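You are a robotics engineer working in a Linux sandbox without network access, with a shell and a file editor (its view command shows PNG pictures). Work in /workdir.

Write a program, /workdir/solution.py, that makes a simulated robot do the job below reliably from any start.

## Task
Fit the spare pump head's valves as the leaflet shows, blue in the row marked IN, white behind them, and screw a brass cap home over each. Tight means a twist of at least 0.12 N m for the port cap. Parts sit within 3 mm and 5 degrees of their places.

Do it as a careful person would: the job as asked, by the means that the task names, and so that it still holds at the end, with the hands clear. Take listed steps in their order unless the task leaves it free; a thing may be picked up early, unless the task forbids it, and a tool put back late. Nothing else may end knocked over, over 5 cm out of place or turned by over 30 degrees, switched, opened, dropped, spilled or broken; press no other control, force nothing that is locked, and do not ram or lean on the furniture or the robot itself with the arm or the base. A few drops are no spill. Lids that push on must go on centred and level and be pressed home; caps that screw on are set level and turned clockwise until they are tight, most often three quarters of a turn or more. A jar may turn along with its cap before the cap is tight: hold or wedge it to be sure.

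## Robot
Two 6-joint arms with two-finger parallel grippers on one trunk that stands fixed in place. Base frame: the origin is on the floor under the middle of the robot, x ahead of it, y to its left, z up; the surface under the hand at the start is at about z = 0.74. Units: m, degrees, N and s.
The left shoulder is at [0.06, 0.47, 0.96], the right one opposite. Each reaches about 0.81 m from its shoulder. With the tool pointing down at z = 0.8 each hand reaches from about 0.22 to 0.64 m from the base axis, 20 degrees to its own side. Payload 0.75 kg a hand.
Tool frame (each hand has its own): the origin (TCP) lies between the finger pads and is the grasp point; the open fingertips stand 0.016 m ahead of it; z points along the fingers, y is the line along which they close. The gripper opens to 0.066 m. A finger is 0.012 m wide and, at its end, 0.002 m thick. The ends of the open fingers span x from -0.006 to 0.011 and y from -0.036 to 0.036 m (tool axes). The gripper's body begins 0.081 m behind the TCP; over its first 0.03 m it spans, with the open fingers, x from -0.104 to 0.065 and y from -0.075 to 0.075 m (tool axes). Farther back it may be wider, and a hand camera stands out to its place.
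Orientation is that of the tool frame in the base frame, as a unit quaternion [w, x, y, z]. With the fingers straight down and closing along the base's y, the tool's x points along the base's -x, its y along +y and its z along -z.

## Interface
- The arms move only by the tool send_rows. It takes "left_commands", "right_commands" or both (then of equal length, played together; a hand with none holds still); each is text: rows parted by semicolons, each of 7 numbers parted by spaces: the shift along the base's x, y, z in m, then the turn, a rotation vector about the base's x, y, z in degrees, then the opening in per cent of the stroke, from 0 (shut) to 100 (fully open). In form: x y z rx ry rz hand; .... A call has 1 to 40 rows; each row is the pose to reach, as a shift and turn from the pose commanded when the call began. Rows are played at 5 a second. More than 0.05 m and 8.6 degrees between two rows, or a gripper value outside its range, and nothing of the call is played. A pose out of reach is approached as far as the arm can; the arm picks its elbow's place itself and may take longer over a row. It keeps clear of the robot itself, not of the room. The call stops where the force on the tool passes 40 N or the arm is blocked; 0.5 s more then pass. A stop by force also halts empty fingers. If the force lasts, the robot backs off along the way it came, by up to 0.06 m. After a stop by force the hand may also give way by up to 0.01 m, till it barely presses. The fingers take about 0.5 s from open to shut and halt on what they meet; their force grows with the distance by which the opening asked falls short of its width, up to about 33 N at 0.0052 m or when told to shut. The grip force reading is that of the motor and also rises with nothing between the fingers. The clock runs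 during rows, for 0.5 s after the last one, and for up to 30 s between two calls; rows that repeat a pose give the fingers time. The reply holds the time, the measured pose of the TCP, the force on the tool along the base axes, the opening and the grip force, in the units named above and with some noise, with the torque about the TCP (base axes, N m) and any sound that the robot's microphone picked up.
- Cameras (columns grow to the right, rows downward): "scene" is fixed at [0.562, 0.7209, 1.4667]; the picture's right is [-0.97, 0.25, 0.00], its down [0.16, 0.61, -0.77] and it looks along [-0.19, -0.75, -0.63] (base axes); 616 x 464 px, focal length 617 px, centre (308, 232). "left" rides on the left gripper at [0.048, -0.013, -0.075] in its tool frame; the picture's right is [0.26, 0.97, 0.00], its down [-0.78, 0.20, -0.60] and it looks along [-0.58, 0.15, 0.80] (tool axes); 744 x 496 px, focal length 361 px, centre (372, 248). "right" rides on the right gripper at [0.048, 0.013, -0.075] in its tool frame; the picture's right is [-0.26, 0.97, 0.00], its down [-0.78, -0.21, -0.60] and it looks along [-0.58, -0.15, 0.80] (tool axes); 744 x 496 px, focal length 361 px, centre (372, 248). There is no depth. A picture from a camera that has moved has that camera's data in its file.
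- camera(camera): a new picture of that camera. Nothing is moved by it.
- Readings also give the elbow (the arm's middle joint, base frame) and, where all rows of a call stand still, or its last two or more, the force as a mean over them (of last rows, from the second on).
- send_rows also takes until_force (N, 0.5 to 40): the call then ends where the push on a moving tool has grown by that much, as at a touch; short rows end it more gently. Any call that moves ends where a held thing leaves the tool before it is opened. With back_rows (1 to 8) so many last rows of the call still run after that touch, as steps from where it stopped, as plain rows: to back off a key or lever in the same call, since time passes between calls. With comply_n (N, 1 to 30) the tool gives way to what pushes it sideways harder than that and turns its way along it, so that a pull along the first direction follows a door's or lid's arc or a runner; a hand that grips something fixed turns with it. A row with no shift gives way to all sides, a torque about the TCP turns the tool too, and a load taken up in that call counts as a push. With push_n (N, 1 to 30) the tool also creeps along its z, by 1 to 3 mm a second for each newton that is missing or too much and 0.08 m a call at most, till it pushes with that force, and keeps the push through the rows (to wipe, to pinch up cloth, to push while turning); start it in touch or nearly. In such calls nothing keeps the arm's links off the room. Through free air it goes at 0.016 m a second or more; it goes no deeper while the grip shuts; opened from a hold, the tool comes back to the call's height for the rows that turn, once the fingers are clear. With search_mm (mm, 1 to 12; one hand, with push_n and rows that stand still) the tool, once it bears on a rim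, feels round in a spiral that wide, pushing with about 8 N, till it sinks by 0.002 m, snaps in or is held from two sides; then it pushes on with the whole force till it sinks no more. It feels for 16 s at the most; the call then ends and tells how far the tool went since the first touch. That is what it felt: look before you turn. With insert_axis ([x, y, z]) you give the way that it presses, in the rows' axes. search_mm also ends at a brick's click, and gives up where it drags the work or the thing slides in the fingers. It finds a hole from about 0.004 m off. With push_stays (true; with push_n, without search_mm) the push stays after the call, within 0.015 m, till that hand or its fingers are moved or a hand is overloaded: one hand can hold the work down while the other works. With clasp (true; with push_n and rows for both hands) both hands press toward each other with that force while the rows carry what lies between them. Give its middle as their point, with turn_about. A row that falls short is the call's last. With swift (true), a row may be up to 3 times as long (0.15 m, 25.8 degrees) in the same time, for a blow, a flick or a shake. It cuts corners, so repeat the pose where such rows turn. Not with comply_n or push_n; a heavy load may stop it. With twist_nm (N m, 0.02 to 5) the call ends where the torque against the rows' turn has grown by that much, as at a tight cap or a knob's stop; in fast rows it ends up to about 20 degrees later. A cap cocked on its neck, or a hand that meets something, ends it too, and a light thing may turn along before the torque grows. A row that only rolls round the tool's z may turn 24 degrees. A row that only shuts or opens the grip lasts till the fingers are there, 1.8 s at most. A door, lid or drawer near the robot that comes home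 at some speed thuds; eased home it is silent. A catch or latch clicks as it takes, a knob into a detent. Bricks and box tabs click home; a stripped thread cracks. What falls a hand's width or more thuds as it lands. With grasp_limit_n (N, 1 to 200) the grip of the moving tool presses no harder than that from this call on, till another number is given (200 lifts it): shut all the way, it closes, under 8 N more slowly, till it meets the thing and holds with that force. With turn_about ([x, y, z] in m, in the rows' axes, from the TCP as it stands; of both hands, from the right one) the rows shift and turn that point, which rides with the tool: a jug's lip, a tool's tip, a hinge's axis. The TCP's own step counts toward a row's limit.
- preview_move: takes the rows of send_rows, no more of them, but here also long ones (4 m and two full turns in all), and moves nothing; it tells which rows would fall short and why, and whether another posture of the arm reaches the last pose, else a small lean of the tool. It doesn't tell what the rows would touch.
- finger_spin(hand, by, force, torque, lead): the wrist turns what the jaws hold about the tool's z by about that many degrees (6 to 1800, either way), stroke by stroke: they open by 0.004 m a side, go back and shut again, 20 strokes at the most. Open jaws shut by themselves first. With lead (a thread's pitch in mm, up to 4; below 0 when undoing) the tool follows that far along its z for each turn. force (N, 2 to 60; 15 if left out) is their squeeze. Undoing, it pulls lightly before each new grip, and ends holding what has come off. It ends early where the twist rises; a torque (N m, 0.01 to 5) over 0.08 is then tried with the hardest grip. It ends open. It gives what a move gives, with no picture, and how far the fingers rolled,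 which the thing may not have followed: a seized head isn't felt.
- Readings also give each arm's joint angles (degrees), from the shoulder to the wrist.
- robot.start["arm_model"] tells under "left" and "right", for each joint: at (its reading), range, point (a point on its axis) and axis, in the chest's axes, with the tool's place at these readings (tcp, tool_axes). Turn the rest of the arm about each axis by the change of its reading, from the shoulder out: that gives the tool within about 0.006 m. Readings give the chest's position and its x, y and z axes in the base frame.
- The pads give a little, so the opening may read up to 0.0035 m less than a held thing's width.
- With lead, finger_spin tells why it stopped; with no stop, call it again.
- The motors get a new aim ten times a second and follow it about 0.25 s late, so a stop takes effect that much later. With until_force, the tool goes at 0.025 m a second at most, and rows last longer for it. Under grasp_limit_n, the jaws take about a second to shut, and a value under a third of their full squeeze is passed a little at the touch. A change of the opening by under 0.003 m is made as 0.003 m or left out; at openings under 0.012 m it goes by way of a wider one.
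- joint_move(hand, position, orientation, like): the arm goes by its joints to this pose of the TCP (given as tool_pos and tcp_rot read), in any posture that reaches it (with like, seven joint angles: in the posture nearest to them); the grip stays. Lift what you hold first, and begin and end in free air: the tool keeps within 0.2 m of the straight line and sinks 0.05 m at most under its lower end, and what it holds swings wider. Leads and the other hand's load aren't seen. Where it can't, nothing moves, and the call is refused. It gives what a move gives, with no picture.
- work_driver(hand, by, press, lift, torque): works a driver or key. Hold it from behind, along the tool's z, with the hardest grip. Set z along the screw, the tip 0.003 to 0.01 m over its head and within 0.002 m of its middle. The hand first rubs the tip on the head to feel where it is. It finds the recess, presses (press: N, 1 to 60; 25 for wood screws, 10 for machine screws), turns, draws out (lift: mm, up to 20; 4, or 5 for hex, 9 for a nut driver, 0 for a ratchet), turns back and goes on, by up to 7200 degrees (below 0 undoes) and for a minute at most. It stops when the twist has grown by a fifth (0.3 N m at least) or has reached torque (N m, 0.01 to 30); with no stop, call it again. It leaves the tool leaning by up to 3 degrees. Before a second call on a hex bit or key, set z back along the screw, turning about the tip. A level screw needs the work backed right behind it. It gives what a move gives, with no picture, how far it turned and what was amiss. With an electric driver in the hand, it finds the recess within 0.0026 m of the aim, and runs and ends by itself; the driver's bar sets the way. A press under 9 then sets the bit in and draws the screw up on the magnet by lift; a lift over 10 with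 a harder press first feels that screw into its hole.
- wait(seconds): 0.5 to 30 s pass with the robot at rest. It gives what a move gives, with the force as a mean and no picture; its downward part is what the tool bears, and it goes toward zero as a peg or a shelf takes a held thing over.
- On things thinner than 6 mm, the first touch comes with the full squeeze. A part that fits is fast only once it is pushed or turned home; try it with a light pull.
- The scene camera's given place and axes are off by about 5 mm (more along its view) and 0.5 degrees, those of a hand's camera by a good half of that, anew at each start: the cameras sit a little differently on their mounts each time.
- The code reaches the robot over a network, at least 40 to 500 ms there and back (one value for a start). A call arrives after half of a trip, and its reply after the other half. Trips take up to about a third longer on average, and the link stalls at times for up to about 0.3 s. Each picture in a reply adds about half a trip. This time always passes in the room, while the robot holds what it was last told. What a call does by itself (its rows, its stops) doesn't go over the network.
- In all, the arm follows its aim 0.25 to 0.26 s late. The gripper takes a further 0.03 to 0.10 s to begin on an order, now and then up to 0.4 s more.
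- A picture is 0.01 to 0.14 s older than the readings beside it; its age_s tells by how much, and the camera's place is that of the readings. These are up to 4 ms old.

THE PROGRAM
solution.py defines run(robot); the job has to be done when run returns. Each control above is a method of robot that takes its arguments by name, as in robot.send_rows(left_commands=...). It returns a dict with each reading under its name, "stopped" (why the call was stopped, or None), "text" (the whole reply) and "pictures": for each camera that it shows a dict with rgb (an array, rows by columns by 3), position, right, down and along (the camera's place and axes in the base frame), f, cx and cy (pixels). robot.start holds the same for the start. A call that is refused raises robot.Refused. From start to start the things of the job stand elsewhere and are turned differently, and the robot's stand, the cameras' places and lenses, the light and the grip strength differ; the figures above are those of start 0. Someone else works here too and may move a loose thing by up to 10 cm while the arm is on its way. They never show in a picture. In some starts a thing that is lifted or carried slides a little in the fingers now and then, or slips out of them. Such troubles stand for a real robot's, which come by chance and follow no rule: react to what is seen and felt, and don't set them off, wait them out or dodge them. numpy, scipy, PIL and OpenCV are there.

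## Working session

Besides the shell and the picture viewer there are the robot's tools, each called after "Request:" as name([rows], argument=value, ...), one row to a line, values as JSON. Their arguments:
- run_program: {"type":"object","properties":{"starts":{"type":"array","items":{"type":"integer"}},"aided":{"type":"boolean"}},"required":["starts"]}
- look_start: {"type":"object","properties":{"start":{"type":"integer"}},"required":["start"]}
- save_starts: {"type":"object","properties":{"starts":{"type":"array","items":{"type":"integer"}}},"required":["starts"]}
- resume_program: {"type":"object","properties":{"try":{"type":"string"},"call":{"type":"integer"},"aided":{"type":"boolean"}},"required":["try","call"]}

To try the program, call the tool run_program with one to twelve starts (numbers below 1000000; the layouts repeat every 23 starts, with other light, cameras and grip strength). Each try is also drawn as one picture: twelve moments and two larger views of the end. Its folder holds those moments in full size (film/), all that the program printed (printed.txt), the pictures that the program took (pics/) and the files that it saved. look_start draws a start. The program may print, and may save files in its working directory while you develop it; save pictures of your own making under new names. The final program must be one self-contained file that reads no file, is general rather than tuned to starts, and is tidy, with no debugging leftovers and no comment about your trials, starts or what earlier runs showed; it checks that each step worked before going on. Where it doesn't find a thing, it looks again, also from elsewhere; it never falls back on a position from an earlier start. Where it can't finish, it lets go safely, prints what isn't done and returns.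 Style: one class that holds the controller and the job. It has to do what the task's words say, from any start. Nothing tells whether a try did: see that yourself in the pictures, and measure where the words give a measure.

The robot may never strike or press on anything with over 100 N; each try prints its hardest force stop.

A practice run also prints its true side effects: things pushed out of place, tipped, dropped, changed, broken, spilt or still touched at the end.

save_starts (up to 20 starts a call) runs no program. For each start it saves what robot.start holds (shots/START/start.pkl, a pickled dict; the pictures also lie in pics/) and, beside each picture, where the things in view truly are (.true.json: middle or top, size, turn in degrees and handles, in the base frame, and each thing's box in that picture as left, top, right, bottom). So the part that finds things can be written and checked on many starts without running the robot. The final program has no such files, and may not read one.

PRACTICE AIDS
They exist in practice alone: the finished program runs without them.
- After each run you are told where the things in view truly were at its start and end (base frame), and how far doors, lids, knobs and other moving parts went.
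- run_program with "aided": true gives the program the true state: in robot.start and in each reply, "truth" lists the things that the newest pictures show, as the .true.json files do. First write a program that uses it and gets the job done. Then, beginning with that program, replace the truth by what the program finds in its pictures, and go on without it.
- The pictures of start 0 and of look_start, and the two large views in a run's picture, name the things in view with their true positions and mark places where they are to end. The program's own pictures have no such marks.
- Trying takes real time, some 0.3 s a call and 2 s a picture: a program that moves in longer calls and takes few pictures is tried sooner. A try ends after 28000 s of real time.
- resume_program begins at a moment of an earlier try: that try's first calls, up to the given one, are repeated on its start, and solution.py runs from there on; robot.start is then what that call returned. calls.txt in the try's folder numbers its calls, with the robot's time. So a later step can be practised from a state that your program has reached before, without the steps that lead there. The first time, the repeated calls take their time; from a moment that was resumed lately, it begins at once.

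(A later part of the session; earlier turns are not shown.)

```bash
cd /workdir; sed -n 1,470p dev/p2_job.py
```

```text
# A part is held at "hold" above its base when it stands and at "waist" when it has fallen. It comes to rest at one
# of the leans in "rests", and "tips" are the greatest leans from which it surely falls to each but the last.
Kind = namedtuple("Kind", "name outline fallen body rests tips radius height hold waist width opening seat")
BLUE = Kind("blue valve", valve_outline, fallen_valve_outline, VALVE_BODY, (0, 100, 180), (28, 146),
            *np.array([10, 26, 20, 17, 13.5, 30, 20]) * MM)
WHITE = BLUE._replace(name="white valve")
CAP = Kind("cap", cap_outline, fallen_cap_outline, CAP_BODY, (0, 57, 108, 180), (26, 66, 122),
           *np.array([15, 22, 15, 8, 21, 37, 33]) * MM)
CAP_RESTS, PITCH, STROKE = 37.8 * MM, 1.5 * MM, 60
TURNING_GRIP = 20

JOINTS = [0, 1, 3, 4, 5, 6]
WIDE, SLACK = 66 * MM, 7 * MM
TIP, WRIST = np.array([3, 0, 15.5]) * MM, np.array([0, 0, -0.2])
GAZE = np.array([-0.037, 0, 0.244])
MOUNT = np.array([[0.2561, -0.7757, -0.5767, 0.0482], [0.9667, 0.2055, 0.1528, -0.01274],
                  [0, -0.5966, 0.8026, -0.0746], [0, 0, 0, 1]])
ROBOT_FRONT = 0.166
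SAFE = 0.085
SURVEY = [(-0.03, 0), (-0.12, 0), (0.06, 0), (-0.21, 0), (0.13, 0), (-0.07, -0.12), (0.03, -0.12), (0.03, 0.12),
          (-0.07, 0.12), (-0.17, 0.12), (-0.17, -0.12), (-0.29, 0)]
TILTS, ALL_TILTS = np.arange(0, 52, 3.0)[:, None], np.arange(-39, 58, 3.0)[:, None]
TURNS = np.arange(-150, 151, 5.0)
CELL, CLUTTER_HEIGHT = 3 * MM, 22 * MM
MAP = level_grid(np.arange(-0.42, 0.36, CELL), np.arange(-0.4, 0.26, CELL), 0)
PATIENCE = 12

MODEL_SPREAD = np.r_[np.array([0.7, 1, 1, 2, 2, 3, 1.5, 2, 6, 6, 0.2, 0.2, 0.2]) * RAD, [1 * MM] * 3,
                     0.012, 0.012, 0.003, 1 * RAD, [0.1 * RAD] * 3, [0.4 * MM] * 3]
AIM_SPREAD = np.array([0.7 * RAD] * 3 + [8 * MM] * 3)
LEAD_SPREAD = np.array([0.05, 0.15, 0.1, 0.05, 0.08, 0.05, 0.03, 0.3, 0.2, 0.05, 0.1, 0.03]) * RAD
REST_SPREAD = np.array([0.15 * RAD] * 3 + [0.8 * MM] * 3)


class Setback(Exception):
    """A step did not work out."""


def wrap(angle, period=360):
    return (angle + period / 2) % period - period / 2


def yaw_of(pose):
    return np.degrees(np.arctan2(pose[1, 0], pose[0, 0]))


def lean_of(pose):
    return np.degrees(np.arccos(np.clip(pose[2, 2], -1, 1)))


def standing(point, yaw=0):
    return frame((0, 0, yaw * RAD), point)


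def middle_of(part):
    return apply(part.pose, part.kind.height / 2 * UP)


def near(point, others, distance):
    return any(np.linalg.norm(point[:2] - other[:2]) < distance for other in others)


def tool_axes(heading, tilt):
    """The tool's x, y and z as rows, leaning towards a heading with the jaws level. Arrays broadcast."""
    h, t = np.broadcast_arrays(np.radians(heading), np.radians(tilt))
    y = np.stack([-np.sin(h), np.cos(h), 0 * h], -1)
    z = np.stack([np.sin(t) * np.cos(h), np.sin(t) * np.sin(h), -np.cos(t)], -1)
    return np.stack([np.cross(y, z), y, z], -2)


def tool_pose(point, heading, tilt):
    pose = np.eye(4)
    pose[:3, :3] = tool_axes(heading, tilt).T
    pose[:3, 3] = point - pose[:3, :3] @ TIP
    return pose


def stance_of(pose):
    heading = np.arctan2(-pose[0, 1], pose[1, 1])
    tilt = np.arctan2(pose[:2, 2] @ [np.cos(heading), np.sin(heading)], -pose[2, 2])
    return apply(pose, TIP), heading / RAD, tilt / RAD


def backed_off(point, heading, tilt):
    """The place at travelling height from which the tool comes to a point along its own axis."""
    along = tool_axes(heading, tilt)[..., 2, :]
    return point + along * (SAFE - point[2]) / along[..., 2:]


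def line(a, b, pace=0.03, swing=7.6):
    """Poses in even steps from a, which is left out, to b."""
    turn, shift = twist_of(inv(a) @ b)[:3], b[:3, 3] - a[:3, 3]
    count = int(max(np.linalg.norm(shift) / pace, np.linalg.norm(turn) / (swing * RAD))) + 1
    return [frame(shift=shift * share) @ a @ frame(turn * share) for share in np.arange(1, count + 1) / count]


def hand_points(opening):
    """Points on the outside of the fingers, the camera and the gripper's body, in the tool's frame."""
    finger = np.array([[-1.8, 0, 15.5], [7.9, 0, 15.5], [-1.8, 2.5, 15.5], [7.9, 2.5, 15.5], [-7, 9, 0], [11, 9, 0],
                       [-13, 15, -15], [14, 15, -15], [-19, 22, -32], [18, 22, -32], [-29, 25, -58], [31, 25, -58]])
    body = np.array([[62, 8, -64], [62, 24, -64], [70, 24, -81], [32, 78, -76], [-32, 78, -76], [30, 75, -125],
                     [-30, 75, -125], [-104, 25, -76], [-108, 25, -111]])
    half = np.vstack([finger * MM + [0, opening / 2, 0], body * MM])
    return np.vstack([half, half * [1, -1, 1]])


def excess(value, easy, limit):
    """Nothing up to an easy value, then a cost that grows steeply and is 1 at the limit."""
    return np.maximum((value - easy) / (limit - easy), 0) ** 4


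def on_plate(points, margin=0.0):
    return (np.abs(points[..., :2]) < PLATE + margin).all(-1)


def behind_head(points, eye):
    """Which points of a grid the pump head, with all its caps on, may hide from the eye."""
    hidden = [behind(points.reshape(-1, 3), eye, port, 26 * MM, 0, 56 * MM) for port in PORTS]
    return np.any(hidden, 0).reshape(points.shape[:-1]) | on_plate(points, 5 * MM)


def cell_of(points):
    """The rows and columns of the map in which points lie."""
    index = np.clip(np.round((points[..., :2] - MAP[0, 0, :2]) / CELL), 0, np.array(MAP.shape[1::-1]) - 1).astype(int)
    return index[..., 1], index[..., 0]


def morph(mask, operation, radius):
    disc = cv2.getStructuringElement(cv2.MORPH_ELLIPSE, (2 * round(radius / CELL) + 1,) * 2)
    return cv2.morphologyEx(mask.astype(np.uint8), operation, disc) > 0


def bench_colour(view):
    """The usual logarithmic colour of the bench around the head, or None where too little of it shows."""
    points = level_grid(np.arange(-0.25, 0.22, 3 * MM), np.arange(-0.24, 0.1, 3 * MM), 0)
    colour, shown = colours_at(view, points)
    shown &= ~on_plate(points, 0.02)
    return np.median(colour[shown], 0) if shown.sum() > 200 else None


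def tints(colour, bench):
    """Where colours look like each kind of part, and where like the bench (None)."""
    red, green, blue = np.moveaxis(colour - bench, -1, 0)
    warmth = red - blue
    return {None: (np.abs(warmth) < 0.11) & (red < 0.4), BLUE: warmth < -0.2,
            WHITE: (warmth > 0.12) & (warmth < 0.45) & (green > -0.3),
            CAP: (warmth > 0.45) & (green - blue > warmth / 2)}


def colour_masks(view, points, bench):
    """The tints of a grid of points, and which of the points are shown."""
    colour, shown = colours_at(view, points)
    return {kind: mask & shown for kind, mask in tints(colour, bench).items()}, shown


def blobs(view, bench):
    """Score, kind and place of each small patch on the bench whose colour is that of a valve or a cap."""
    cell = 1.5 * MM
    points = level_grid(np.arange(-0.42, 0.36, cell), np.arange(-0.4, 0.26, cell), 14 * MM)
    masks, shown = colour_masks(view, points, bench)
    rho = np.hypot(*np.mgrid[-22:23, -22:23]) * cell
    found = []
    for kind in (BLUE, WHITE, CAP):
        disc, ring = rho < 0.9 * kind.radius, np.abs(rho - kind.radius - 11 * MM) < 3 * MM
        inside = masked_mean(masks[kind], disc)
        around = masked_mean(masks[None], ring) / (masked_mean(shown, ring) + 0.01)
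        score = cv2.GaussianBlur(inside * around, (0, 0), 2)
        peaks = (score == ndimage.maximum_filter(score, 19)) & (inside > 0.35) & (around > 0.45)
        found += [(value, kind, point) for value, point in zip(score[peaks], points[peaks])]
    return found


def blobs_on_head(view, before, bench, filled):
    """Like blobs, for what lies loose on the head and was not there in an earlier view from the same place."""
    cell = 1.5 * MM
    points = level_grid(np.arange(-0.13, 0.13, cell), np.arange(-0.11, 0.11, cell), 34 * MM)
    (colour, shown), (earlier, known) = colours_at(view, points), colours_at(before, points)
    change = cv2.GaussianBlur(colour - earlier, (0, 0), 1.5)
    fresh = shown & known & (np.abs(change - np.median(change, (0, 1))).max(2) > 0.2)
    for port, kind in filled.items():
        fresh &= ~behind(points.reshape(-1, 3), view.pose[:3, 3], PORTS[port], kind.radius + 3 * MM, 34 * MM,
                         kind.seat + kind.height + 4 * MM).reshape(fresh.shape)
    masks, found = tints(colour, bench), []
    for kind in (BLUE, WHITE, CAP):
        score = cv2.GaussianBlur((masks[kind] & fresh).astype(np.float32), (0, 0), 0.5 * kind.radius / cell)
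        peaks = (score == ndimage.maximum_filter(score, 19)) & (score > 0.25)
        found += [(value, kind, point) for value, point in zip(score[peaks], points[peaks])]
    return found


def looks_like(view, bench, kind, place):
    """Whether a part that stands here would have its own colour and the bench around it."""
    steps = np.arange(-0.06, 0.06, 1.5 * MM)
    points = level_grid(place[0] + steps, place[1] + steps, 0)
    masks, shown = colour_masks(view, points, bench)
    core, body, halo = (behind(points.reshape(-1, 3), view.pose[:3, 3], place, kind.radius + grow, 0,
                               kind.height + grow).reshape(shown.shape) for grow in (-3 * MM, 2 * MM, 7 * MM))
    brassy = kind is WHITE and masks[CAP][body].mean() > 0.1
    return masks[kind][core].mean() > 0.35 and masks[None][halo & ~body].mean() > 0.45 and not brassy


def plain_top(view, bench, kind, pose):
    """Whether the top of a valve at this pose shows as an even disc of that valve's colour."""
    steps = np.arange(-4, 5) * MM
    colour, shown = colours_at(view, apply(pose, level_grid(steps, steps, kind.height)))
    return shown.sum() > 30 and colour[shown][:, 1].std() < 0.1 and tints(colour[shown].mean(0), bench)[kind]


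def hide_fitted(view, kind, ports):
    """Mark the parts of a kind that sit in these ports as hidden, so that none is taken for a loose one."""
    body = [(kind.radius / MM + 1.5, RIM / MM - 3, (kind.seat + kind.height) / MM + 1)]
    for port in ports:
        points = surface(body, inv(view.pose) @ standing(PORTS[port]))[0]
        if points[:, 2].min() > 0.02:
            cv2.fillConvexPoly(view.hidden, cv2.convexHull(np.round(project(view, points)).astype(np.int32)), 1)


def likely_poses(kind, point, eye):
    """The ways in which a part may lie on the bench or on the head, if its middle is seen towards a point."""
    for height in np.array([12, 21, 34, 48]) * MM:
        middle = point + (eye - point) * (height - point[2]) / (eye[2] - point[2])
        on_head = range(0, 181, 20) if on_plate(middle, 10 * MM) else ()
        for lean in kind.rests if height < 15 * MM else on_head:
            for heading in range(0, 360 if lean % 180 else 60, 15):
                yield standing(middle, heading) @ frame((0, lean * RAD, 0)) @ standing(-kind.height / 2 * UP, 30)


def size_up(view, bench, kind, point):
    """Find a part near a point, however it lies. The fit's cover tells how much of its colour it explains."""
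    cell, reach = 0.7 * MM, 18
    crop = close_up(view, point, 56, cell)
    masks, glare = tints(crop.log, bench), crop.log.min(2) > 5.4
    tint = (np.where(masks[kind], 1, 0.6 * glare - 0.2) - 0.8 * masks[None]) * (crop.hidden == 0)
    tint = (tint / (np.pi * (kind.radius / cell) ** 2)).astype(np.float32)
    maps = np.pad(oriented_edges(crop.log.mean(2)) * (crop.hidden == 0), ((0, 0), (reach, reach), (reach, reach)))
    maps = np.lib.stride_tricks.sliding_window_view(maps, (2 * reach + 1,) * 2, (1, 2))
    found = []
    for pose in likely_poses(kind, point, view.pose[:3, 3]):
        pose = inv(view.pose) @ pose
        _, _, uv, normal = in_picture(crop, kind.fallen(inv(pose)[:3, 3]), pose)
        if len(uv) >= 40:
            u, v = np.round(uv).astype(int).T
            shape = silhouette(crop, kind.body, pose)[reach:-reach, reach:-reach]
            votes = cv2.matchTemplate(tint, shape, cv2.TM_CCORR) + 2.5 * maps[direction_bin(normal), v, u].mean(0)
            peak = np.array(np.unravel_index(votes.argmax(), votes.shape))[::-1] - reach
            found.append((votes.max(), frame(shift=np.r_[peak * pose[2, 3] / crop.f, 0]) @ pose))
    fits = [SimpleNamespace(pose=standing(point), share=0, cover=0)]
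    for _, pose in sorted(found, key=lambda item: -item[0])[:12]:
        for spin in (0, 30) if kind is CAP else (0,):
            fit = fit_outline(view, kind.fallen, pose @ standing(0 * UP, spin), [8 * RAD] * 3 + [3 * MM] * 3)
            cover = (silhouette(crop, kind.body, fit.pose) * tint).sum()
            fits.append(SimpleNamespace(pose=view.pose @ fit.pose, share=fit.share * (fit.count > 80), cover=cover))
    return max(fits, key=lambda fit: fit.share + 0.5 * fit.cover)


class PumpHeadJob:
    """The controller of both arms and the job that it does."""

    def __init__(self, robot):
        self.robot = robot
        self.reply = robot.start
        self.head = standing(BENCH_HEIGHT * UP)
        self.leaflet = (0, None, None)
        self.vote = 0
        self.first_views = []
        self.seen, self.bare = np.zeros((2, *MAP.shape[:2]), bool)
        self.ground, self.clearance = self.bare, np.ones(MAP.shape[:2])
        self.parts = []
        self.doubted = []
        self.filled = {}
        self.tight = set()
        self.pending = None
        self.patience = PATIENCE
        self.arms = [self.make_arm("left", 1), self.make_arm("right", -1)]
        self.busy = None

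    # ---- The arms' model

    def make_arm(self, name, side):
        start = self.robot.start
        model = start["arm_model"][name]
        chest, tool = np.eye(4), np.eye(4)
        chest[:3] = np.vstack([start["chest axes"], start["chest position"]]).T
        tool[:3] = np.vstack([model["tool_axes"], model["tcp"]]).T
        axes = np.array(model["axis"])[JOINTS] @ chest[:3, :3].T
        points = apply(chest, np.array(model["point"])[JOINTS])
        mount = np.diag([1, side, 1, 1]) @ MOUNT @ np.diag([side, 1, 1, 1])
        arm = SimpleNamespace(
            name=name, side=side, zero=np.radians(model["at"])[JOINTS], points=points,
            axes=axes / np.linalg.norm(axes, axis=1, keepdims=True), tool=nudge(twist_of(chest @ tool)),
            links=np.linalg.norm(np.diff(points[[1, 2, 4]], axis=0), axis=1), mount=nudge(twist_of(mount)),
            errors=np.zeros(26), doubt=np.diag(MODEL_SPREAD ** 2), sighted=False,
            leads=np.zeros(12), lead_doubt=np.diag(np.r_[AIM_SPREAD, LEAD_SPREAD] ** 2), opening=WIDE, held=None,
            load=None, taken=None, bench=None)
        self.read(arm)
        arm.aim = arm.reading
        return arm

    @staticmethod
    def chain(arm, q):
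        """The tool's pose in the base frame at these joint angles, with the joints' axes and a point on each."""
        pose, axes, points = np.eye(4), [], []
        for axis, point, angle in zip(arm.axes, arm.points, q - arm.zero):
            axes.append(pose[:3, :3] @ axis)
            points.append(pose[:3, :3] @ point + pose[:3, 3])
            joint = frame(axis * angle)
            joint[:3, 3] = point - joint[:3, :3] @ point
            pose = pose @ joint
        return pose @ arm.tool, np.array(axes), np.array(points)

    def levers(self, arm, q):
        """The lever of the hand's weight about each joint."""
        pose, axes, points = self.chain(arm, q)
        arms = apply(pose, [0, 0, -0.1]) - points
        return arms[:, 0] * axes[:, 1] - arms[:, 1] * axes[:, 0]

    def jacobian(self, arm, q):
        """The tool's turn and shift in its own axes for each joint."""
        pose, axes, points = self.chain(arm, q)
        return np.hstack([axes @ pose[:3, :3], np.cross(axes, pose[:3, 3] - points) @ pose[:3, :3]]).T

    def true_pose(self, arm, q=None, errors=None):
        """Where the tool truly is when the motors read q.

        The errors are: six joint offsets, four joints' bending under weight, the tool's own offset, the head's
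        shift and turn, and a remainder that holds only near the last sighting.
        """
        q = arm.q if q is None else q
        e = arm.errors if errors is None else errors
        bent = q + e[:6] + np.r_[0, e[6:10], 0] * self.levers(arm, q)
        head = self.head @ frame((0, 0, e[19]), e[16:19])
        return inv(head) @ self.chain(arm, bent)[0] @ nudge(e[10:16] + e[20:26])

    def solve(self, arm, pose, q):
        """The motor readings near q that put the tool truly at a pose."""
        for _ in range(30):
            miss = twist_of(inv(self.true_pose(arm, q)) @ pose)
            if np.abs(miss).max() < 2e-5:
                return q
            jacobian = self.jacobian(arm, q + arm.errors[:6])
            step = np.linalg.solve(jacobian.T @ jacobian + 1e-6 * np.eye(6), jacobian.T @ miss)
            q = q + step / max(1, np.abs(step).max() / 0.3)
        raise Setback("a pose is out of reach")

    def read(self, arm):
        """Take over the last reply's readings; the tool's pose sharpens the rounded joint angles."""
        def reading(key):
            return np.array(self.reply[f"{arm.name}_{key}"], float)

        w, *vector = reading("tcp_rot")
        sine = np.linalg.norm(vector)
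        arm.reading = frame(np.array(vector) * 2 * np.arctan2(sine, w) / sine, reading("tool_pos"))
        q = np.radians(reading("joint angles"))[JOINTS]
        weight = 1 / np.array([0.06 * RAD] * 3 + [0.06 * MM] * 3)
        jacobian = self.jacobian(arm, q) * weight[:, None]
        miss = twist_of(inv(self.chain(arm, q)[0]) @ arm.reading) * weight
        arm.q = q + np.linalg.solve(jacobian.T @ jacobian + np.eye(6) / (0.03 * RAD) ** 2, jacobian.T @ miss)
        arm.width = float(reading("grip_width"))

    # ---- Moving

    def lead(self, arm, q, way):
        """How far each joint's aim has to lie beyond it to move it one way (1 or -1) or to hold it (0)."""
        lever = self.levers(arm, q)
        sag = np.array([0, 2.65, 1.15, 0, 1.0, 0]) * lever
        friction = np.array([0.16, 0.45, 0.25, 0.12, 0.27, 0.2]) + np.array([0, 1.37, 0.35, 0, 0, 0]) * np.abs(lever)
        return (way * friction - sag) * RAD + way * arm.leads[:6] + arm.leads[6:]

    def learn_leads(self, arm, q, way):
        """Correct the believed aim, friction and sag by how far from q a free move has ended."""
        jacobian = self.jacobian(arm, q)
        jacobian[3:] = arm.reading[:3, :3] @ jacobian[3:]
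        slope, idle = np.hstack([np.eye(6), jacobian * way, jacobian]), jacobian * (way == 0) * RAD
        arm.lead_doubt[6:, 6:] += np.diag((0.1 * LEAD_SPREAD) ** 2)
        doubt = slope @ arm.lead_doubt @ slope.T + np.diag(REST_SPREAD ** 2) + idle @ idle.T
        miss = jacobian @ (q - arm.q)
        doubt *= max(1, miss @ np.linalg.solve(doubt, miss) / 15)
        gain = arm.lead_doubt @ slope.T @ np.linalg.inv(doubt)
        change = gain @ miss
        arm.aim = frame(shift=-change[3:6]) @ arm.aim @ frame(-change[:3])
        arm.leads += change[6:]
        arm.lead_doubt -= gain @ slope @ arm.lead_doubt

    def send(self, arm, aims, opening, **options):
        """Set the jaws, then play commanded poses. Returns why the robot stopped, or None."""
        rows = [arm.aim] if opening != arm.opening or not aims else []
        rows += [pose for a, b in zip([arm.aim] + aims, aims) for pose in line(a, b, 0.048, 8.5)]
        arm.opening = opening
        for first in range(0, len(rows), 40):
            batch = rows[first:first + 40]
            numbers = [(*pose[:3, 3] - arm.aim[:3, 3], *twist_of(pose @ inv(arm.aim))[:3] / RAD, 100 * opening / WIDE)
                       for pose in batch]
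            text = ";".join(" ".join(f"{number:.5f}" for number in row) for row in numbers)
            self.reply = self.robot.send_rows(**{f"{arm.name}_commands": text}, **options)
            self.read(arm)
            arm.aim = batch[-1]
            stop = self.reply["stopped"] or ("out of reach" if "out of reach" in self.reply["text"] else None)
            if stop:
                arm.aim = self.chain(arm, arm.q + self.lead(arm, arm.q, 0))[0]
                arm.lead_doubt[:6, :6] += np.diag(AIM_SPREAD ** 2)
                return stop
        return None

    def follow(self, arm, poses, opening=None, touching=False, **options):
        """Take the tool through true poses, leading each joint by its friction and sag."""
        q, way, aims = arm.q, np.zeros(6), []
        for pose in poses:
            goal = self.solve(arm, pose, q)
            q, way = goal, np.sign(goal - q) * (np.abs(goal - q) > 0.02 * RAD)
            aims.append(self.chain(arm, q + self.lead(arm, q, way))[0])
        stop = self.send(arm, aims, arm.opening if opening is None else opening, **options)
        if not touching:
            if stop:
                raise Setback(f"the {arm.name} arm was stopped: {stop}")
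            self.learn_leads(arm, q, way)
        return stop

    def move(self, arm, pose, pace=0.03, **options):
        return self.follow(arm, line(self.true_pose(arm), pose, pace), **options)

    def settle(self, arm, pose, across=1.2 * MM, upright=1.5 * MM):
        """Move to a pose, again and again until the fingertips rest close enough to it."""
        for _ in range(6):
            miss = apply(self.true_pose(arm), TIP) - apply(pose, TIP)
            turn = np.linalg.norm(twist_of(inv(self.true_pose(arm)) @ pose)[:3])
            if np.hypot(*miss[:2]) < across and abs(miss[2]) < upright and turn < 1 * RAD:
                return
            self.move(arm, pose, 0.015)

    def grip(self, arm, opening, **options):
        self.send(arm, [], opening, **options)

    def travel(self, arm, point, heading, tilt, opening=None):
        """Rise clear of everything and cross over to a stance, by way of stances that the arm finds easy."""
        now = self.true_pose(arm)
        ends = []
        for place, turn, lean in (stance_of(now), (point, heading, tilt)):
            bearing = self.bearing(arm, place)
            ends.append(np.r_[place[:2], max(place[2], SAFE), bearing + wrap(turn - bearing), lean])
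        span = ends[1] - ends[0]
        count = int(max(np.linalg.norm(span[:3]) / 0.029, np.linalg.norm(span[3:]) / 7)) + 2
        pulls, leans, turns = np.ix_(np.arange(0, 0.16, 0.025), np.arange(-24, 25, 3.0), np.arange(-30, 31, 3.0))
        detour = (pulls / 0.04) ** 2 + (turns ** 2 + leans ** 2) / 20 ** 2
        marks = [now, frame(shift=ends[0][:3] - apply(now, TIP)) @ now]
        for *place, turn, lean in np.linspace(*ends, count)[1:-1]:
            places = place + pulls[..., None] * tool_axes(self.bearing(arm, place), 0)[0]
            cost = self.strain(arm, places, turn + turns, lean + leans) + detour
            i, j, k = np.unravel_index(cost.argmin(), cost.shape)
            marks.append(tool_pose(places[i, 0, 0], turn + turns[0, 0, k], lean + leans[0, j, 0]))
        marks += [tool_pose(ends[1][:3], heading, tilt), tool_pose(point, heading, tilt)]
        steps = [(a, b) for a, b in zip(marks, marks[1:]) if not np.allclose(a, b, atol=1e-4)]
        self.follow(arm, [pose for a, b in steps for pose in line(a, b)], opening)

    def park(self, arm):
        place = apply(inv(self.head), [0.28, 0.33 * arm.side, BENCH_HEIGHT + 0.3])
        self.travel(arm, place, -25 * arm.side - yaw_of(self.head), 0)

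    def use(self, arm):
        """Give the bench to one arm and take the other out of its way."""
        if self.busy is not None and self.busy is not arm:
            self.park(self.busy)
        self.busy = arm
        for spot in SURVEY:
            if arm.sighted and arm.bench is not None:
                return
            self.gaze(arm, *spot)
        raise Setback(f"the {arm.name} hand's camera does not find the pump head")
```

```bash
cd /workdir; sed -n 835,1200p dev/p2_job.py
```

```text
            raise Setback("the labels IN and OUT cannot be read")

    def prepare(self):
        for arm in self.arms:
            self.park(arm)
            if not self.fit_mount(arm, self.robot.start["pictures"][arm.name]):
                self.fit_mount(arm, self.robot.camera(camera=arm.name)["pictures"][arm.name])
        self.locate_head()
        self.arms.sort(key=lambda arm: np.linalg.norm(arm.points[1] - self.head[:3, 3]))

    # ---- Taking parts and putting them down

    def refind(self, view, part, doubt, reach, least=0.36, yaws=(0,), height=1.0):
        """Look for an upright part where it should stand and note its place anew. Returns whether it is there."""
        fit = self.measure(view, part.kind.outline, part.pose, [0.5, 0.5, 8, doubt, doubt, height], reach,
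                           yaws if part.kind is CAP else (0,))
        if fit.share > least:
            part.pose = standing(fit.pose[:3, 3], yaw_of(fit.pose))
        return fit.share > least

    def take(self, arm, part):
        """Note that a part is in the jaws and how it sits there."""
        self.parts = [other for other in self.parts if other is not part]
        arm.load, arm.held = part, inv(self.true_pose(arm)) @ part.pose
        arm.taken = (arm.width, arm.held)

    def fetch(self, plan):
        """Take an upright part from the bench."""
        arm, part, kind, tilt = plan.arm, plan.part, plan.part.kind, plan.tilt

        def grasp():
            part.pose[2, 3] = 0
            return part.pose[:3, 3] + kind.hold * UP

        self.use(arm)
        self.travel(arm, backed_off(grasp(), plan.pick, tilt), plan.pick, tilt, kind.opening)
        view = self.observe(arm)
        if not (self.refind(view, part, 6, 30, 0.6, (0, 20, 40)) or self.examine(arm, view, part) and part.ready):
            raise Setback(f"a {kind.name} does not stand where it did")
        self.scan(view, arm.bench)
        heading = self.pick_stances(arm, part)[1][plan.level]
        if abs(heading - plan.pick) > 12:
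            self.travel(arm, backed_off(grasp(), heading, tilt), heading, tilt)
        self.move(arm, tool_pose(grasp() + 3 * MM * UP, heading, tilt), 0.02)
        if not self.refind(self.observe(arm), part, 3, 16):
            raise Setback(f"a {kind.name} has moved")
        self.settle(arm, tool_pose(part.pose[:3, 3] + kind.hold * UP, heading, tilt), upright=1 * MM)
        self.grip(arm, 0, grasp_limit_n=200)
        part.pose = standing(part.pose[:3, 3], heading)
        if abs(arm.width - kind.width) > 2.5 * MM or not self.refind(self.observe(arm), part, 3, 12, height=0.5):
            raise Setback(f"the jaws did not close squarely on a {kind.name}")
        self.take(arm, part)

    def seize(self, part, plan):
        """Take a part by its waist, however it lies."""
        arm, kind, heading, tilt = plan.arm, part.kind, plan.heading, plan.tilt
        along = tool_axes(heading, tilt)[2]

        def grasp():
            waist = apply(part.pose, kind.waist * UP)
            floor = RIM if waist[2] > 32 * MM else 8 * MM * on_plate(waist)
            point = waist + 4.5 * MM * along
            return np.r_[point[:2], max(point[2], floor + (1.5 + 5 * abs(np.sin(tilt * RAD))) * MM)]

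        def track(doubt, reach):
            pivot = standing(middle_of(part), heading)
            spread = [8, 3, 6, doubt, doubt, 1]
            fit = self.measure_about(self.observe(arm), kind.fallen, part.pose, pivot, spread, reach)
            if fit.share > 0.4:
                part.pose = fit.pose

        self.use(arm)
        self.travel(arm, backed_off(grasp(), heading, tilt), heading, tilt, kind.opening + SLACK)
        track(4, 20)
        self.move(arm, tool_pose(grasp() - 12 * MM * along, heading, tilt), 0.02)
        track(3, 16)
        self.settle(arm, tool_pose(grasp(), heading, tilt))
        self.grip(arm, 0, grasp_limit_n=200)
        if arm.width < kind.width - 3 * MM:
            raise Setback(f"the jaws missed a {kind.name}")
        track(3, 16)
        self.take(arm, part)

    def set_down(self, arm):
        """Put the held part on a free spot of the bench, as upright as the arm can get it, and draw back."""
        part, axis = arm.load, (tool_pose(0 * UP, 0, 0) @ arm.held)[:3, 2]
        spot, heading, tilt = self.landings(arm, part.kind, [np.arctan2(axis[0], axis[2]) / RAD])[1][0]
        tool = tool_pose(0 * UP, heading, tilt)
        lowest = min(surface(part.kind.body, tool @ arm.held)[..., 2].min(), apply(tool, hand_points(0))[:, 2].min())
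        self.travel(arm, spot + (12 * MM - lowest) * UP, heading, tilt)
        self.observe(arm)
        self.move(arm, tool_pose(spot - (2 * MM + lowest) * UP, heading, tilt), 0.003, touching=True)
        self.grip(arm, part.kind.opening + SLACK)
        part.pose, part.ready, arm.load = self.true_pose(arm) @ arm.held, False, None
        self.parts.append(part)
        self.move(arm, tool_pose(backed_off(spot, heading, tilt), heading, tilt))

    def shift(self, part):
        """Move a part that has fallen over, or stands badly, to a free spot."""
        self.patience -= 1
        plan = self.plan_shift(part)
        if plan.strain > 9:
            raise Setback(f"a {part.kind.name} lies where the hands cannot take it")
        self.seize(part, plan)
        self.set_down(plan.arm)

    def rescue(self, part):
        """Look at a part that may have fallen over, and set it right if it has."""
        arm = self.hover(middle_of(part))
        if arm is None or not self.examine(arm, self.observe(arm), part):
            self.parts = [other for other in self.parts if other is not part]
            raise Setback(f"a {part.kind.name} is not where it was left")
        if not part.ready:
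            self.shift(part)

    # ---- Fitting parts

    @staticmethod
    def carrying(arm, base, heading):
        """The tool's pose that has the held part upright with its base at a point."""
        tool = inv(arm.held)
        return standing(base, heading - stance_of(tool)[1]) @ tool

    def check_hold(self, arm):
        """Sight the head and measure the held part again, which may have slid down or swung about the fingertips."""
        kind, view, tool = arm.load.kind, self.observe(arm), self.true_pose(arm)
        pivot = standing(*stance_of(tool)[:2])
        firm, slid = (self.measure_about(view, kind.outline, tool @ arm.held, pivot, spread, reach) for spread, reach in
                      (([0.3, 0.5, 0.3, 0.3, 0.3, 0.3], 3), ([0.7, 3, 0.7, 0.6, 0.4, 3], 24)))
        if slid.score > firm.score + 12:
            arm.held = inv(tool) @ slid.pose
        width, held = arm.taken
        askew = abs(arm.width - width) > 2.5 * MM or lean_of(inv(held) @ arm.held) > 10
        if askew or max(firm.share, slid.share) < 0.32:
            raise Setback(f"a {kind.name} is no longer held as it was")

    def fit_valve(self, plan):
        """Lower the held valve into its pocket and let go just above the floor, with the fingertips above the rim."""
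        arm, kind, port, heading = plan.arm, plan.part.kind, PORTS[plan.port], plan.place
        for outwards in np.array([-0.6, -0.6, -1.8, 0.6, -2.8]) * MM:
            spot = apply(standing(port, self.bearing(arm, port)), [outwards, 0, 0])
            self.raise_over(arm, spot + (RIM + 12 * MM) * UP, heading)
            self.settle(arm, self.carrying(arm, spot + (RIM + 3 * MM) * UP, heading), upright=3 * MM)
            corner = apply(inv(arm.held), hand_points(kind.width))[:, 2].min()
            depth = np.clip(RIM + 1.5 * MM - corner, kind.seat + 2 * MM, kind.seat + 6 * MM)
            self.move(arm, self.carrying(arm, spot + depth * UP, heading), 0.005, touching=True)
            if (self.true_pose(arm) @ arm.held)[2, 3] < kind.seat + 7.5 * MM:
                self.grip(arm, kind.width + 5 * MM)
                arm.load = None
                return
        raise Setback(f"a {kind.name} does not go into its pocket")

    def raise_over(self, arm, base, heading):
        """Bring the held part's base to a point above a port and check the hold."""
        pose = self.carrying(arm, base, heading)
        if near(apply(self.true_pose(arm), TIP), [apply(pose, TIP)], 10 * MM):
            self.move(arm, pose, 0.008)
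        else:
            self.travel(arm, *stance_of(pose))
        self.check_hold(arm)

    def check_valve(self, plan):
        """See whether a valve sits on the floor of its pocket; one that stands proud is pressed down."""
        arm, kind, port, heading, tilt = plan.arm, plan.part.kind, PORTS[plan.port], plan.place, plan.tilt
        for height in np.array([5, 12, -2]) * MM:
            self.travel(arm, backed_off(port + (RIM + height) * UP, heading, min(tilt, 27)), heading, tilt,
                        max(arm.opening, kind.width + 5 * MM))
            view = self.observe(arm)
            fit = self.measure(view, in_port(kind.outline, kind.seat), standing(port + kind.seat * UP),
                               [3, 3, 0.1, 0.7, 0.7, 4], 20)
            found = fit.share > (0.38 if plain_top(view, arm.bench, kind, fit.pose) else 0.55)
            if found and abs(fit.pose[2, 3] - kind.seat) < 2.5 * MM:
                self.filled[plan.port], self.patience = kind, PATIENCE
                return True
            if found and fit.pose[2, 3] > kind.seat:
                top = apply(standing(port, heading), [3 * MM, 0, kind.seat + kind.height])
                self.travel(arm, top + 18 * MM * UP, heading, tilt, 0)
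                self.move(arm, tool_pose(top, heading, tilt), 0.003, touching=True)
        return False

    def sweep(self, arm, plan, height, start, end):
        """Tool poses that turn about a port from one angle of the stroke to another, clockwise as it grows."""
        angles = np.linspace(start, end, int(abs(end - start) / 7.6) + 2)[1:]
        return [self.carrying(arm, PORTS[plan.port] + height * UP, plan.place + STROKE / 2 - angle) for angle in angles]

    def set_cap(self, plan):
        """Set the held cap level on its port, over the valve's top, and give it the first stroke."""
        arm, heading = plan.arm, plan.place + STROKE / 2
        for outwards in np.array([-0.3, -0.8, 0.8, -1.8, 1.8, -2.8, 2.8, 0]) * MM:
            spot = apply(standing(PORTS[plan.port], heading), [outwards, 0, 0])
            self.raise_over(arm, spot + (RIM + 15 * MM) * UP, heading)
            self.settle(arm, self.carrying(arm, spot + (RIM + 9 * MM) * UP, heading), 0.9 * MM, 2 * MM)
            self.move(arm, self.carrying(arm, spot + (CAP_RESTS - 3 * MM) * UP, heading), 0.003, touching=True)
            if arm.width > 5 * MM and (self.true_pose(arm) @ arm.held)[2, 3] < CAP_RESTS + 1.3 * MM:
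                arm.load, self.filled[plan.port] = None, CAP
                self.follow(arm, self.sweep(arm, plan, CAP_RESTS - 4 * MM, 0, STROKE), touching=True, twist_nm=0.25)
                return
        raise Setback("a cap does not go into its port")

    def measure_cap(self, arm, plan, heights):
        """The height of a level cap on a port and the angle of the stroke at which the jaws meet its flats."""
        view, heading = self.observe(arm), plan.place + STROKE / 2
        fits = [self.measure(view, in_port(cap_outline, height), standing(PORTS[plan.port] + height * UP, heading),
                             [1.5, 1.5, 8, 0.5, 0.5, 2], 8, (0, 20, 40)) for height in heights]
        fit = max(fits, key=lambda fit: fit.score)
        if fit.share > 0.42 and lean_of(fit.pose) < 4:
            return fit.pose[2, 3], (heading - yaw_of(fit.pose) + 15) % 60 - 15
        return None

    def screw(self, plan):
        """Turn a cap stroke by stroke until it is down on the rim and has stopped the hand in two strokes running."""
        arm, height, angle, binds, unseen = plan.arm, CAP_RESTS, STROKE, 0, 0
        arm.held = inv(tool_pose(CAP.hold * UP, 0, plan.tilt))
        if arm.opening > 0:
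            self.use(arm)
            point = PORTS[plan.port] + (height + CAP.hold) * UP
            self.travel(arm, point, plan.place - STROKE / 2, plan.tilt, CAP.opening)
        for stroke in range(45):
            self.follow(arm, self.sweep(arm, plan, height, angle, 0), CAP.opening)
            angle = 0
            if binds or unseen or stroke % 4 == 0:
                heights = [height] if stroke and not unseen else np.linspace(CAP.seat, CAP_RESTS, 3)
                found = self.measure_cap(arm, plan, heights)
                unseen = 0 if found else unseen + 1
                if unseen == 3 or binds == 6:
                    break
                height, phase = found or (height, 0)
                if found and binds >= 2 and height < CAP.seat + 0.9 * MM:
                    self.tight.add(plan.port)
                    self.patience = PATIENCE
                    return
                if abs(phase) > 5:
                    self.follow(arm, self.sweep(arm, plan, height, 0, phase))
                    angle = phase
            press = 3 * MM if height > CAP_RESTS - 0.6 * MM else 1 * MM
            step, end, bound = 20 if height < CAP.seat + 0.7 * MM else 2 * STROKE, max(STROKE, angle + 25), False
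            while angle < end and not bound:
                start, angle = angle, min(angle + step, end)
                stop = self.follow(arm, self.sweep(arm, plan, height - press, start, angle), 0, touching=True,
                                   twist_nm=0.25, grasp_limit_n=TURNING_GRIP)
                bound = bool(stop) or arm.width > 22.3 * MM
                height = max(height - PITCH * (angle - start) / 360, CAP.seat)
            binds = binds + 1 if bound else 0
            angle = wrap(plan.place + STROKE / 2 - stance_of(self.true_pose(arm))[1])
        if height > CAP_RESTS - 1 * MM:
            self.filled[plan.port] = BLUE if plan.port in self.row(BLUE) else WHITE
        raise Setback("a cap does not screw down level and tight")

    # ---- The job

    def transfer(self, kind, ports):
        plans = self.plan(kind, ports)
        if not plans:
            self.patience -= 3
            raise Setback(f"a {kind.name} is missing")
        plan = plans[0] if kind is CAP else max(plans, key=lambda plan: plan.cost)
        if plan.cost > 11 or plan.cost > 3.5 and plan.cost > self.plan_shift(plan.part).strain + 3.5:
            self.shift(plan.part)
            return
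        self.fetch(plan)
        self.pending = plan
        if kind is CAP:
            self.set_cap(plan)
            self.screw(plan)
        else:
            self.fit_valve(plan)
            if not self.check_valve(plan):
                raise Setback(f"a {kind.name} does not sit in its pocket")
        self.pending = None

    def let_go(self, arm):
        """Empty a hand without dropping anything, and draw it back."""
        self.grip(arm, arm.opening)
        if arm.load is not None and arm.width > 5 * MM:
            self.set_down(arm)
        arm.load = None
        if arm.opening < arm.width - 1 * MM:
            self.grip(arm, arm.width + 6 * MM)
        point, heading, tilt = stance_of(self.true_pose(arm))
        self.move(arm, tool_pose(np.r_[point[:2], max(point[2], SAFE)], heading, tilt), touching=True)

    def resume(self):
        """Take up the work after a setback: a cap may be half screwed on, and a lost valve may have gone home."""
        arm, plan = self.busy, self.pending
        at_port = plan is not None and near(apply(self.true_pose(arm), TIP), [PORTS[plan.port]], 0.03)
        self.let_go(arm)
        if plan is not None and self.filled.get(plan.port) is CAP:
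            self.grip(arm, CAP.opening)
            self.screw(plan)
        elif at_port and plan.part.kind is not CAP:
            self.check_valve(plan)
        self.pending = None

    def work(self):
        if self.busy is None:
            self.prepare()
        else:
            self.resume()
        if len(self.tight) < 6:
            self.survey()
        while len(self.tight) < 6 and self.patience > 0:
            fallen = [part for part in self.parts if not part.ready]
            if fallen:
                self.rescue(fallen[0])
            else:
                self.transfer(*self.jobs_left()[0])

    def jobs_left(self):
        """Each kind of part that is still to be fitted, in the leaflet's order, with the ports that lack it."""
        jobs = [(kind, [port for port in self.row(kind) if port not in self.filled]) for kind in (BLUE, WHITE)]
        jobs.append((CAP, [port for port in self.row(CAP) if self.filled.get(port) is not CAP]))
        return [(kind, ports) for kind, ports in jobs if ports]

    def withdraw(self):
        self.let_go(self.busy)
        self.park(self.busy)

    def attempt(self, step):
        """Run a step. Returns whether it went through."""
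        try:
            step()
        except (Setback, self.robot.Refused, ValueError, cv2.error) as trouble:
            print(f"Setback: {trouble}.")
            self.patience -= 1
            return False
        return True

    def run(self):
        while len(self.tight) < 6 and self.patience > 0:
            self.attempt(self.work)
        for _ in range(3):
            if self.busy is None or self.attempt(self.withdraw):
                break
        left = [f"{len(ports)} x {kind.name} to fit" for kind, ports in self.jobs_left()]
        if len(self.tight) < 6:
            print("Not done:", ", ".join(left + [f"{6 - len(self.tight)} x cap to tighten."]))
        else:
            print("All six valves are fitted and all six caps are tight.")


def run(robot):
    PumpHeadJob(robot).run()
```

```bash
cd /workdir; ls runs | tail -30; d=$(ls -d runs/031_start85); ls $d; cat $d/printed.txt; wc -l $d/calls.txt; tail -95 $d/calls.txt | cut -c1-170
```

```text
028_start66
028_start67
028_start68
028_start69
029_start70
029_start71
029_start72
029_start73
029_start74
029_start75
029_start76
029_start77
030_start57
030_start71
030_start78
030_start79
030_start80
030_start81
031_start82
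031_start83
031_start84
031_start85
031_start86
031_start87
031_start88
031_start89
031_start90
031_start91
031_start92
031_start93
calls.txt
film
film.png
pics
printed.txt
solution.py
Setback: a cap does not screw down level and tight.
All six valves are fitted and all six caps are tight.
563 runs/031_start85/calls.txt
469 992.3 s send_rows
470 994.4 s send_rows
471 994.7 s camera
472 997.6 s send_rows
473 997.7 s camera
474 1003.4 s send_rows
475 1004.9 s send_rows
476 1005.0 s camera
477 1006.3 s send_rows
478 1007.4 s send_rows
479 1007.5 s camera
480 1011.8 s send_rows
481 1011.9 s camera
482 1013.1 s send_rows
483 1015.0 s send_rows
484 1017.3 s send_rows
485 1019.9 s send_rows
486 1020.0 s camera
487 1025.2 s send_rows
488 1027.8 s send_rows
489 1031.7 s send_rows
490 1034.5 s send_rows
491 1039.1 s send_rows
492 1041.8 s send_rows
493 1046.4 s send_rows
494 1049.1 s send_rows
495 1049.3 s camera
496 1054.0 s send_rows
497 1056.7 s send_rows
498 1060.6 s send_rows
499 1063.3 s send_rows
500 1067.2 s send_rows
501 1069.8 s send_rows
502 1072.9 s send_rows
503 1075.6 s send_rows
504 1075.7 s camera
505 1080.9 s send_rows
506 1083.7 s send_rows
507 1088.6 s send_rows
508 1091.3 s send_rows
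509 1095.3 s send_rows
510 1098.0 s send_rows
511 1101.9 s send_rows
512 1104.4 s send_rows
513 1104.5 s camera
514 1109.3 s send_rows
515 1112.1 s send_rows
516 1116.5 s send_rows
517 1119.2 s send_rows
518 1123.9 s send_rows
519 1126.5 s send_rows
520 1130.5 s send_rows
521 1133.2 s send_rows
522 1133.3 s camera
523 1138.7 s send_rows
524 1141.8 s send_rows
525 1143.7 s send_rows
526 1145.6 s send_rows
527 1145.7 s camera
528 1148.4 s send_rows
529 1150.5 s send_rows
530 1150.6 s camera
531 1153.4 s send_rows
532 1155.4 s send_rows
533 1155.6 s camera
534 1157.9 s send_rows
535 1160.0 s send_rows
536 1160.1 s camera
537 1162.8 s send_rows
538 1164.9 s send_rows
539 1165.0 s camera
540 1167.7 s send_rows
541 1169.8 s send_rows
542 1169.9 s camera
543 1171.6 s send_rows
544 1172.6 s send_rows
545 1173.5 s send_rows
546 1176.5 s send_rows
547 1178.8 s send_rows
548 1178.9 s camera
549 1182.1 s send_rows
550 1184.4 s send_rows
551 1184.5 s camera
552 1187.2 s send_rows
553 1189.5 s send_rows
554 1189.6 s camera
555 1192.6 s send_rows
556 1194.6 s send_rows
557 1194.8 s camera
558 1197.4 s send_rows
559 1199.0 s send_rows
560 1199.2 s camera
561 1200.7 s send_rows
562 1201.7 s send_rows
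563 1205.3 s send_rows
```

```bash
cd /workdir; cat dev/wrap.py; cat dev/tight.py
```

```text
"""debug wrapper around main.PumpHeadJob: logs to log.txt, saves views"""
import sys,pickle,time,traceback,os; sys.path.insert(0,'/workdir/dev')
import main
from main import *
np.set_printoptions(suppress=True,linewidth=220,formatter={'float':lambda x:'%.1f'%x})
def six(x): return np.r_[np.degrees(x[:3]),x[3:]*1000]
class Counting:
    def __init__(s,robot,n=0): s._r=robot; s.n=n; s.start=robot.start; s.Refused=robot.Refused
    def __getattr__(s,k):
        f=getattr(s._r,k)
        def g(**kw):
            if k=='send_rows' and (h:=s.__dict__.pop('hook',None)): kw={a:h(b) if a.endswith('commands') else b for a,b in kw.items()}
            s.n+=1; s.last=f(**kw); return s.last
        return g
LOG=open('log.txt','a',buffering=1)
class Dbg(PumpHeadJob):
    nv=0; keep=True
    def log(s,*a): print('%4.0f #%d'%(s.reply['t'],s.robot.n),*a,file=LOG)
    def send(s,arm,aims,opening,**o):
        stop=super().send(arm,aims,opening,**o); r=s.reply
        odd=[l for l in r['text'].split('\n') if l.strip() and not l.startswith(('left','right','chest','t:'))]+[l for l in r['text'].split('\n') if l.startswith(('left hand','right hand'))]
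        p,h,t=stance_of(s.true_pose(arm))
        s.log('  ',arm.name[0],sys._getframe(2).f_code.co_name if 0 else '',len(aims),'tip',p*1000,'h%.1f t%.1f w%.1f'%(h,t,arm.width*1000),'F',np.array(r[arm.name+'_contact_force']),'Tz',r[arm.name+'_ft_torque'][2],*(['STOP',stop] if stop else []),*odd)
        return stop
    def learn_leads(s,arm,q,way):
        m=s.jacobian(arm,q)@(arm.q-q); m[3:]=(inv(s.head)@arm.reading)[:3,:3]@m[3:]
        s.log('        miss',six(m),'q',np.degrees(q).round()); super().learn_leads(arm,q,way)
    def look(s,arm):
        v=super().look(arm); s.nv+=1; v.n=s.nv; v.items=[]; v.arm=arm.name; s.flush(); s.view=v; v.raw=v.pose.copy(); v.truth=s.robot.last.get('truth'); v.base=s.base_of(arm)
        s.log('  look',v.n); return v
    def flush(s):
        v=s.__dict__.pop('view',None)
        if v is None: return
        im=np.clip(v.rgb,0,255).astype('u1').copy()
        for outline,pose,col in v.items:
            pose=inv(v.pose)@pose
            for u,w in in_picture(v,outline(inv(pose)[:3,3]),pose)[2]: cv2.circle(im,(int(round(u)),int(round(w))),1,col,-1)
        cv2.imwrite('v%03d.jpg'%v.n,im[...,::-1],[1,85])
        if s.keep: pickle.dump(dict(png=cv2.imencode('.png',v.rgb.astype('u1'))[1],hidden=cv2.imencode('.png',v.hidden)[1],pose=v.pose,f=v.f,centre=v.centre,head=s.head,arm=v.arm,truth=v.truth,base=v.base,filled={k:x.name for k,x in s.filled.items()}),open('v%03d.pkl'%v.n,'wb'))
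    def sight_head(s,arm,view):
        old=s.true_pose(arm); ok=super().sight_head(arm,view)
        s.log('  sight',ok,'%.2f %d'%(LAST[0].share,LAST[0].count),six(np.r_[twist_of(s.true_pose(arm)@inv(old))[:3],(s.true_pose(arm)-old)[:3,3]]))
        capped=[p for p,k in s.filled.items() if k is CAP]
        view.items.append((lambda e:head_outline(e,capped),np.eye(4),(255,0,0) if ok else (90,0,0))); return ok
    def measure(s,view,outline,pose,*a,**k):
        f=super().measure(view,outline,pose,*a,**k)
        s.log('  fit',outline.__name__[:5],f.share>.5,'%.2f %d'%(f.share,f.count),f.pose[:3,3]*1000,'yaw %.1f lean %.1f'%(yaw_of(f.pose),lean_of(f.pose)),'moved',six(twist_of(inv(pose)@f.pose)))
        if hasattr(view,'items'): view.items.append((outline,f.pose,(0,255,0) if f.share>.5 else (255,0,255)))
        return f
    def transfer(s,kind,ports):
        s.checkpoint(kind.name+str(ports)); super().transfer(kind,ports)
    def fetch(s,p):
        s.log('PLAN',p.arm.name,p.part.kind.name,p.part.pose[:2,3]*1000,'port',p.port,'tilt',p.tilt,'pick %.0f place %.0f cost %.2f'%(p.pick,p.place,p.cost)); super().fetch(p)
    def attempt(s,step):
        def logged():
            try: step()
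            except Exception as e: s.log('SETBACK',str(e).replace('; the commanded pose is now the measured one','')[-60:],'@','>'.join(dict.fromkeys(f.name for f in traceback.extract_tb(e.__traceback__)[2:]))); raise
        return super().attempt(logged)
    def examine(s,arm,view,part):
        ok=super().examine(arm,view,part); f=SIZED[0]
        s.log('EXAMINE',part.kind.name,ok,'%.2f %.2f'%(f.share,f.cover),middle_of(part)*1000,'lean %.0f low %.1f'%(lean_of(f.pose),surface(part.kind.body,f.pose)[...,2].min()*1000),part.ready)
        view.items.append((part.kind.fallen,f.pose,(0,255,255))); return ok
    def rescue(s,part):
        s.checkpoint('rescue'); super().rescue(part)
    def seize(s,part,p):
        s.log('SEIZE',p.arm.name,part.kind.name,'h%.0f t%.0f strain %.1f cost %.1f'%(p.heading-s.bearing(p.arm,middle_of(part)),p.tilt,p.strain,p.cost)); super().seize(part,p)
    def set_down(s,arm):
        part=arm.load; super().set_down(arm); s.log('SETDOWN',middle_of(part)*1000,'lean %.0f'%lean_of(part.pose))
    def survey(s):
        s.checkpoint('survey'); super().survey(); s.log('SURVEYED',len(s.parts),[k.name for k in s.missing()])
    def solve(s,arm,pose,q):
        try: return super().solve(arm,pose,q)
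        except Setback:
            p,h,t=stance_of(pose); s.log('NOSOLVE',arm.name,p*1000,'h%.0f t%.0f'%(h-s.bearing(arm,p),t),'q',np.degrees(q).round(),'strain %.1f'%s.strain(arm,p,np.array([h]),np.array([t]))[0]); raise
    def run(s):
        try: super().run()
        finally: s.flush(); s.log('END',len(s.tight))
    def checkpoint(s,tag):
        d={k:v for k,v in s.__dict__.items() if k not in('robot','view')}
        d['first_views']=[SimpleNamespace(log=v.log.astype('f2'),hidden=v.hidden,pose=v.pose,f=v.f,centre=v.centre) for v in s.first_views] if tag in('survey','rescue') else []; pickle.dump((d,s.robot.n),open('ck_%d.pkl'%s.robot.n,'wb')); s.log('CHECKPOINT',tag)
LAST=[None]
for name in ('search_outline','fit_outline'):
    def hook(f=getattr(main,name)):
        def g(*a,**k): LAST[0]=f(*a,**k); return LAST[0]
        return g
    setattr(main,name,hook())
SIZED=[None]
def _size(*a,f=main.size_up): SIZED[0]=f(*a); return SIZED[0]
main.size_up=_size
class Quick(Dbg):
    def screw(s,plan):
        arm=plan.arm; s.grip(arm,CAP.opening); s.measure_cap(arm,plan,np.linspace(CAP.seat, CAP_RESTS, 3)); s.tight.add(plan.port); s.patience=PATIENCE
class Dropper(Quick):
    """practice only: lets parts fall on the way, to try the recovery"""
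    drops=(0,2,4,6,8,12)
    def raise_over(s,arm,base,heading):
        n=len(s.filled)+len(s.tight); n=len(s.filled) if len(s.filled)<6 else 6+2*len(s.tight); done=s.__dict__.setdefault('done',set())
        if n in s.drops and n not in done:
            done.add(n); pc=100*(arm.width+7*MM)/WIDE
            def hook(text):
                rows=[r.split() for r in text.split(';')]; k=np.random.default_rng().integers(2,max(3,len(rows)-2))
                for r in rows[k:]: r[6]='%.1f'%pc
                s.log('DROP',arm.load.kind.name,k,len(rows)); return ';'.join(' '.join(r) for r in rows)
            s.robot.hook=hook; s.travel(arm,*stance_of(s.carrying(arm,base+25*MM*UP,heading))); raise Setback('practice drop')
        super().raise_over(arm,base,heading)
def restore(robot,path,cls=Dbg):
    d,n=pickle.load(open('/workdir/runs/'+path,'rb')); c=cls.__new__(cls); c.__dict__.update(d); c.robot=Counting(robot,n)
    kinds={k.name:k for k in (BLUE,WHITE,CAP)}
    for p in c.parts+([c.pending.part] if c.pending else []): p.kind=kinds[p.kind.name]
    for v in c.first_views: v.log=v.log.astype('f4')
    c.filled={p:kinds[k.name] for p,k in c.filled.items()}
    return c
def loadv(f):
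    d=pickle.load(open(f,'rb')); p=d['pose']
    v=make_view(dict(rgb=cv2.imdecode(d['png'],1),right=p[:3,0],down=p[:3,1],along=p[:3,2],position=p[:3,3],f=d['f'],cx=d['centre'][0]+.5,cy=d['centre'][1]+.5))
    v.hidden=cv2.imdecode(d['hidden'],0); v.d=d; return v
import re,sys,glob
for f in sorted(glob.glob(f'runs/{sys.argv[1]}_start*/log.txt')):
    T=open(f).read()
    for seg in re.split(r'PLAN ',T)[1:]:
        m=re.match(r'(\w+) cap .* port (\d) tilt (\S+)',seg)
        if not m: continue
        ev=[];n=0;down=0
        for l in seg.split('\n'):
            t=re.search(r' [lr] +(\d+) tip \[(\S+) (\S+) (\S+)\] h(\S+) t(\S+) w(\S+) .*Tz (\S+)(.*)',l)
            if t and float(t[7])<30 and float(t[4])<53 and int(t[1])>0 and abs(float(t[2]))<55 and abs(float(t[3]))<30:
                ev.append('%.2f%s%s'%(float(t[8]),'S' if 'torque grew' in t[9] else 'F' if 'STOP' in t[9] else '','w' if float(t[7])>22.3 else ''))
            elif t and float(t[7])>30 and int(t[1])>6 and float(t[4])<53 and ev: ev.append('|'); n+=1
            t=re.search(r'fit visib (\w+) (\S+) \d+ \[(\S+) (\S+) (\S+)\] yaw (\S+)',l)
            if t: ev.append('[%s,%.0f]'%(t[5],float(t[6])%60))
        print(f[13:-8].ljust(5),m[1][0],m[2],m[3][:2],'n%d'%n,' '.join(ev[-int(sys.argv[2]) if len(sys.argv)>2 else -13:]))
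```

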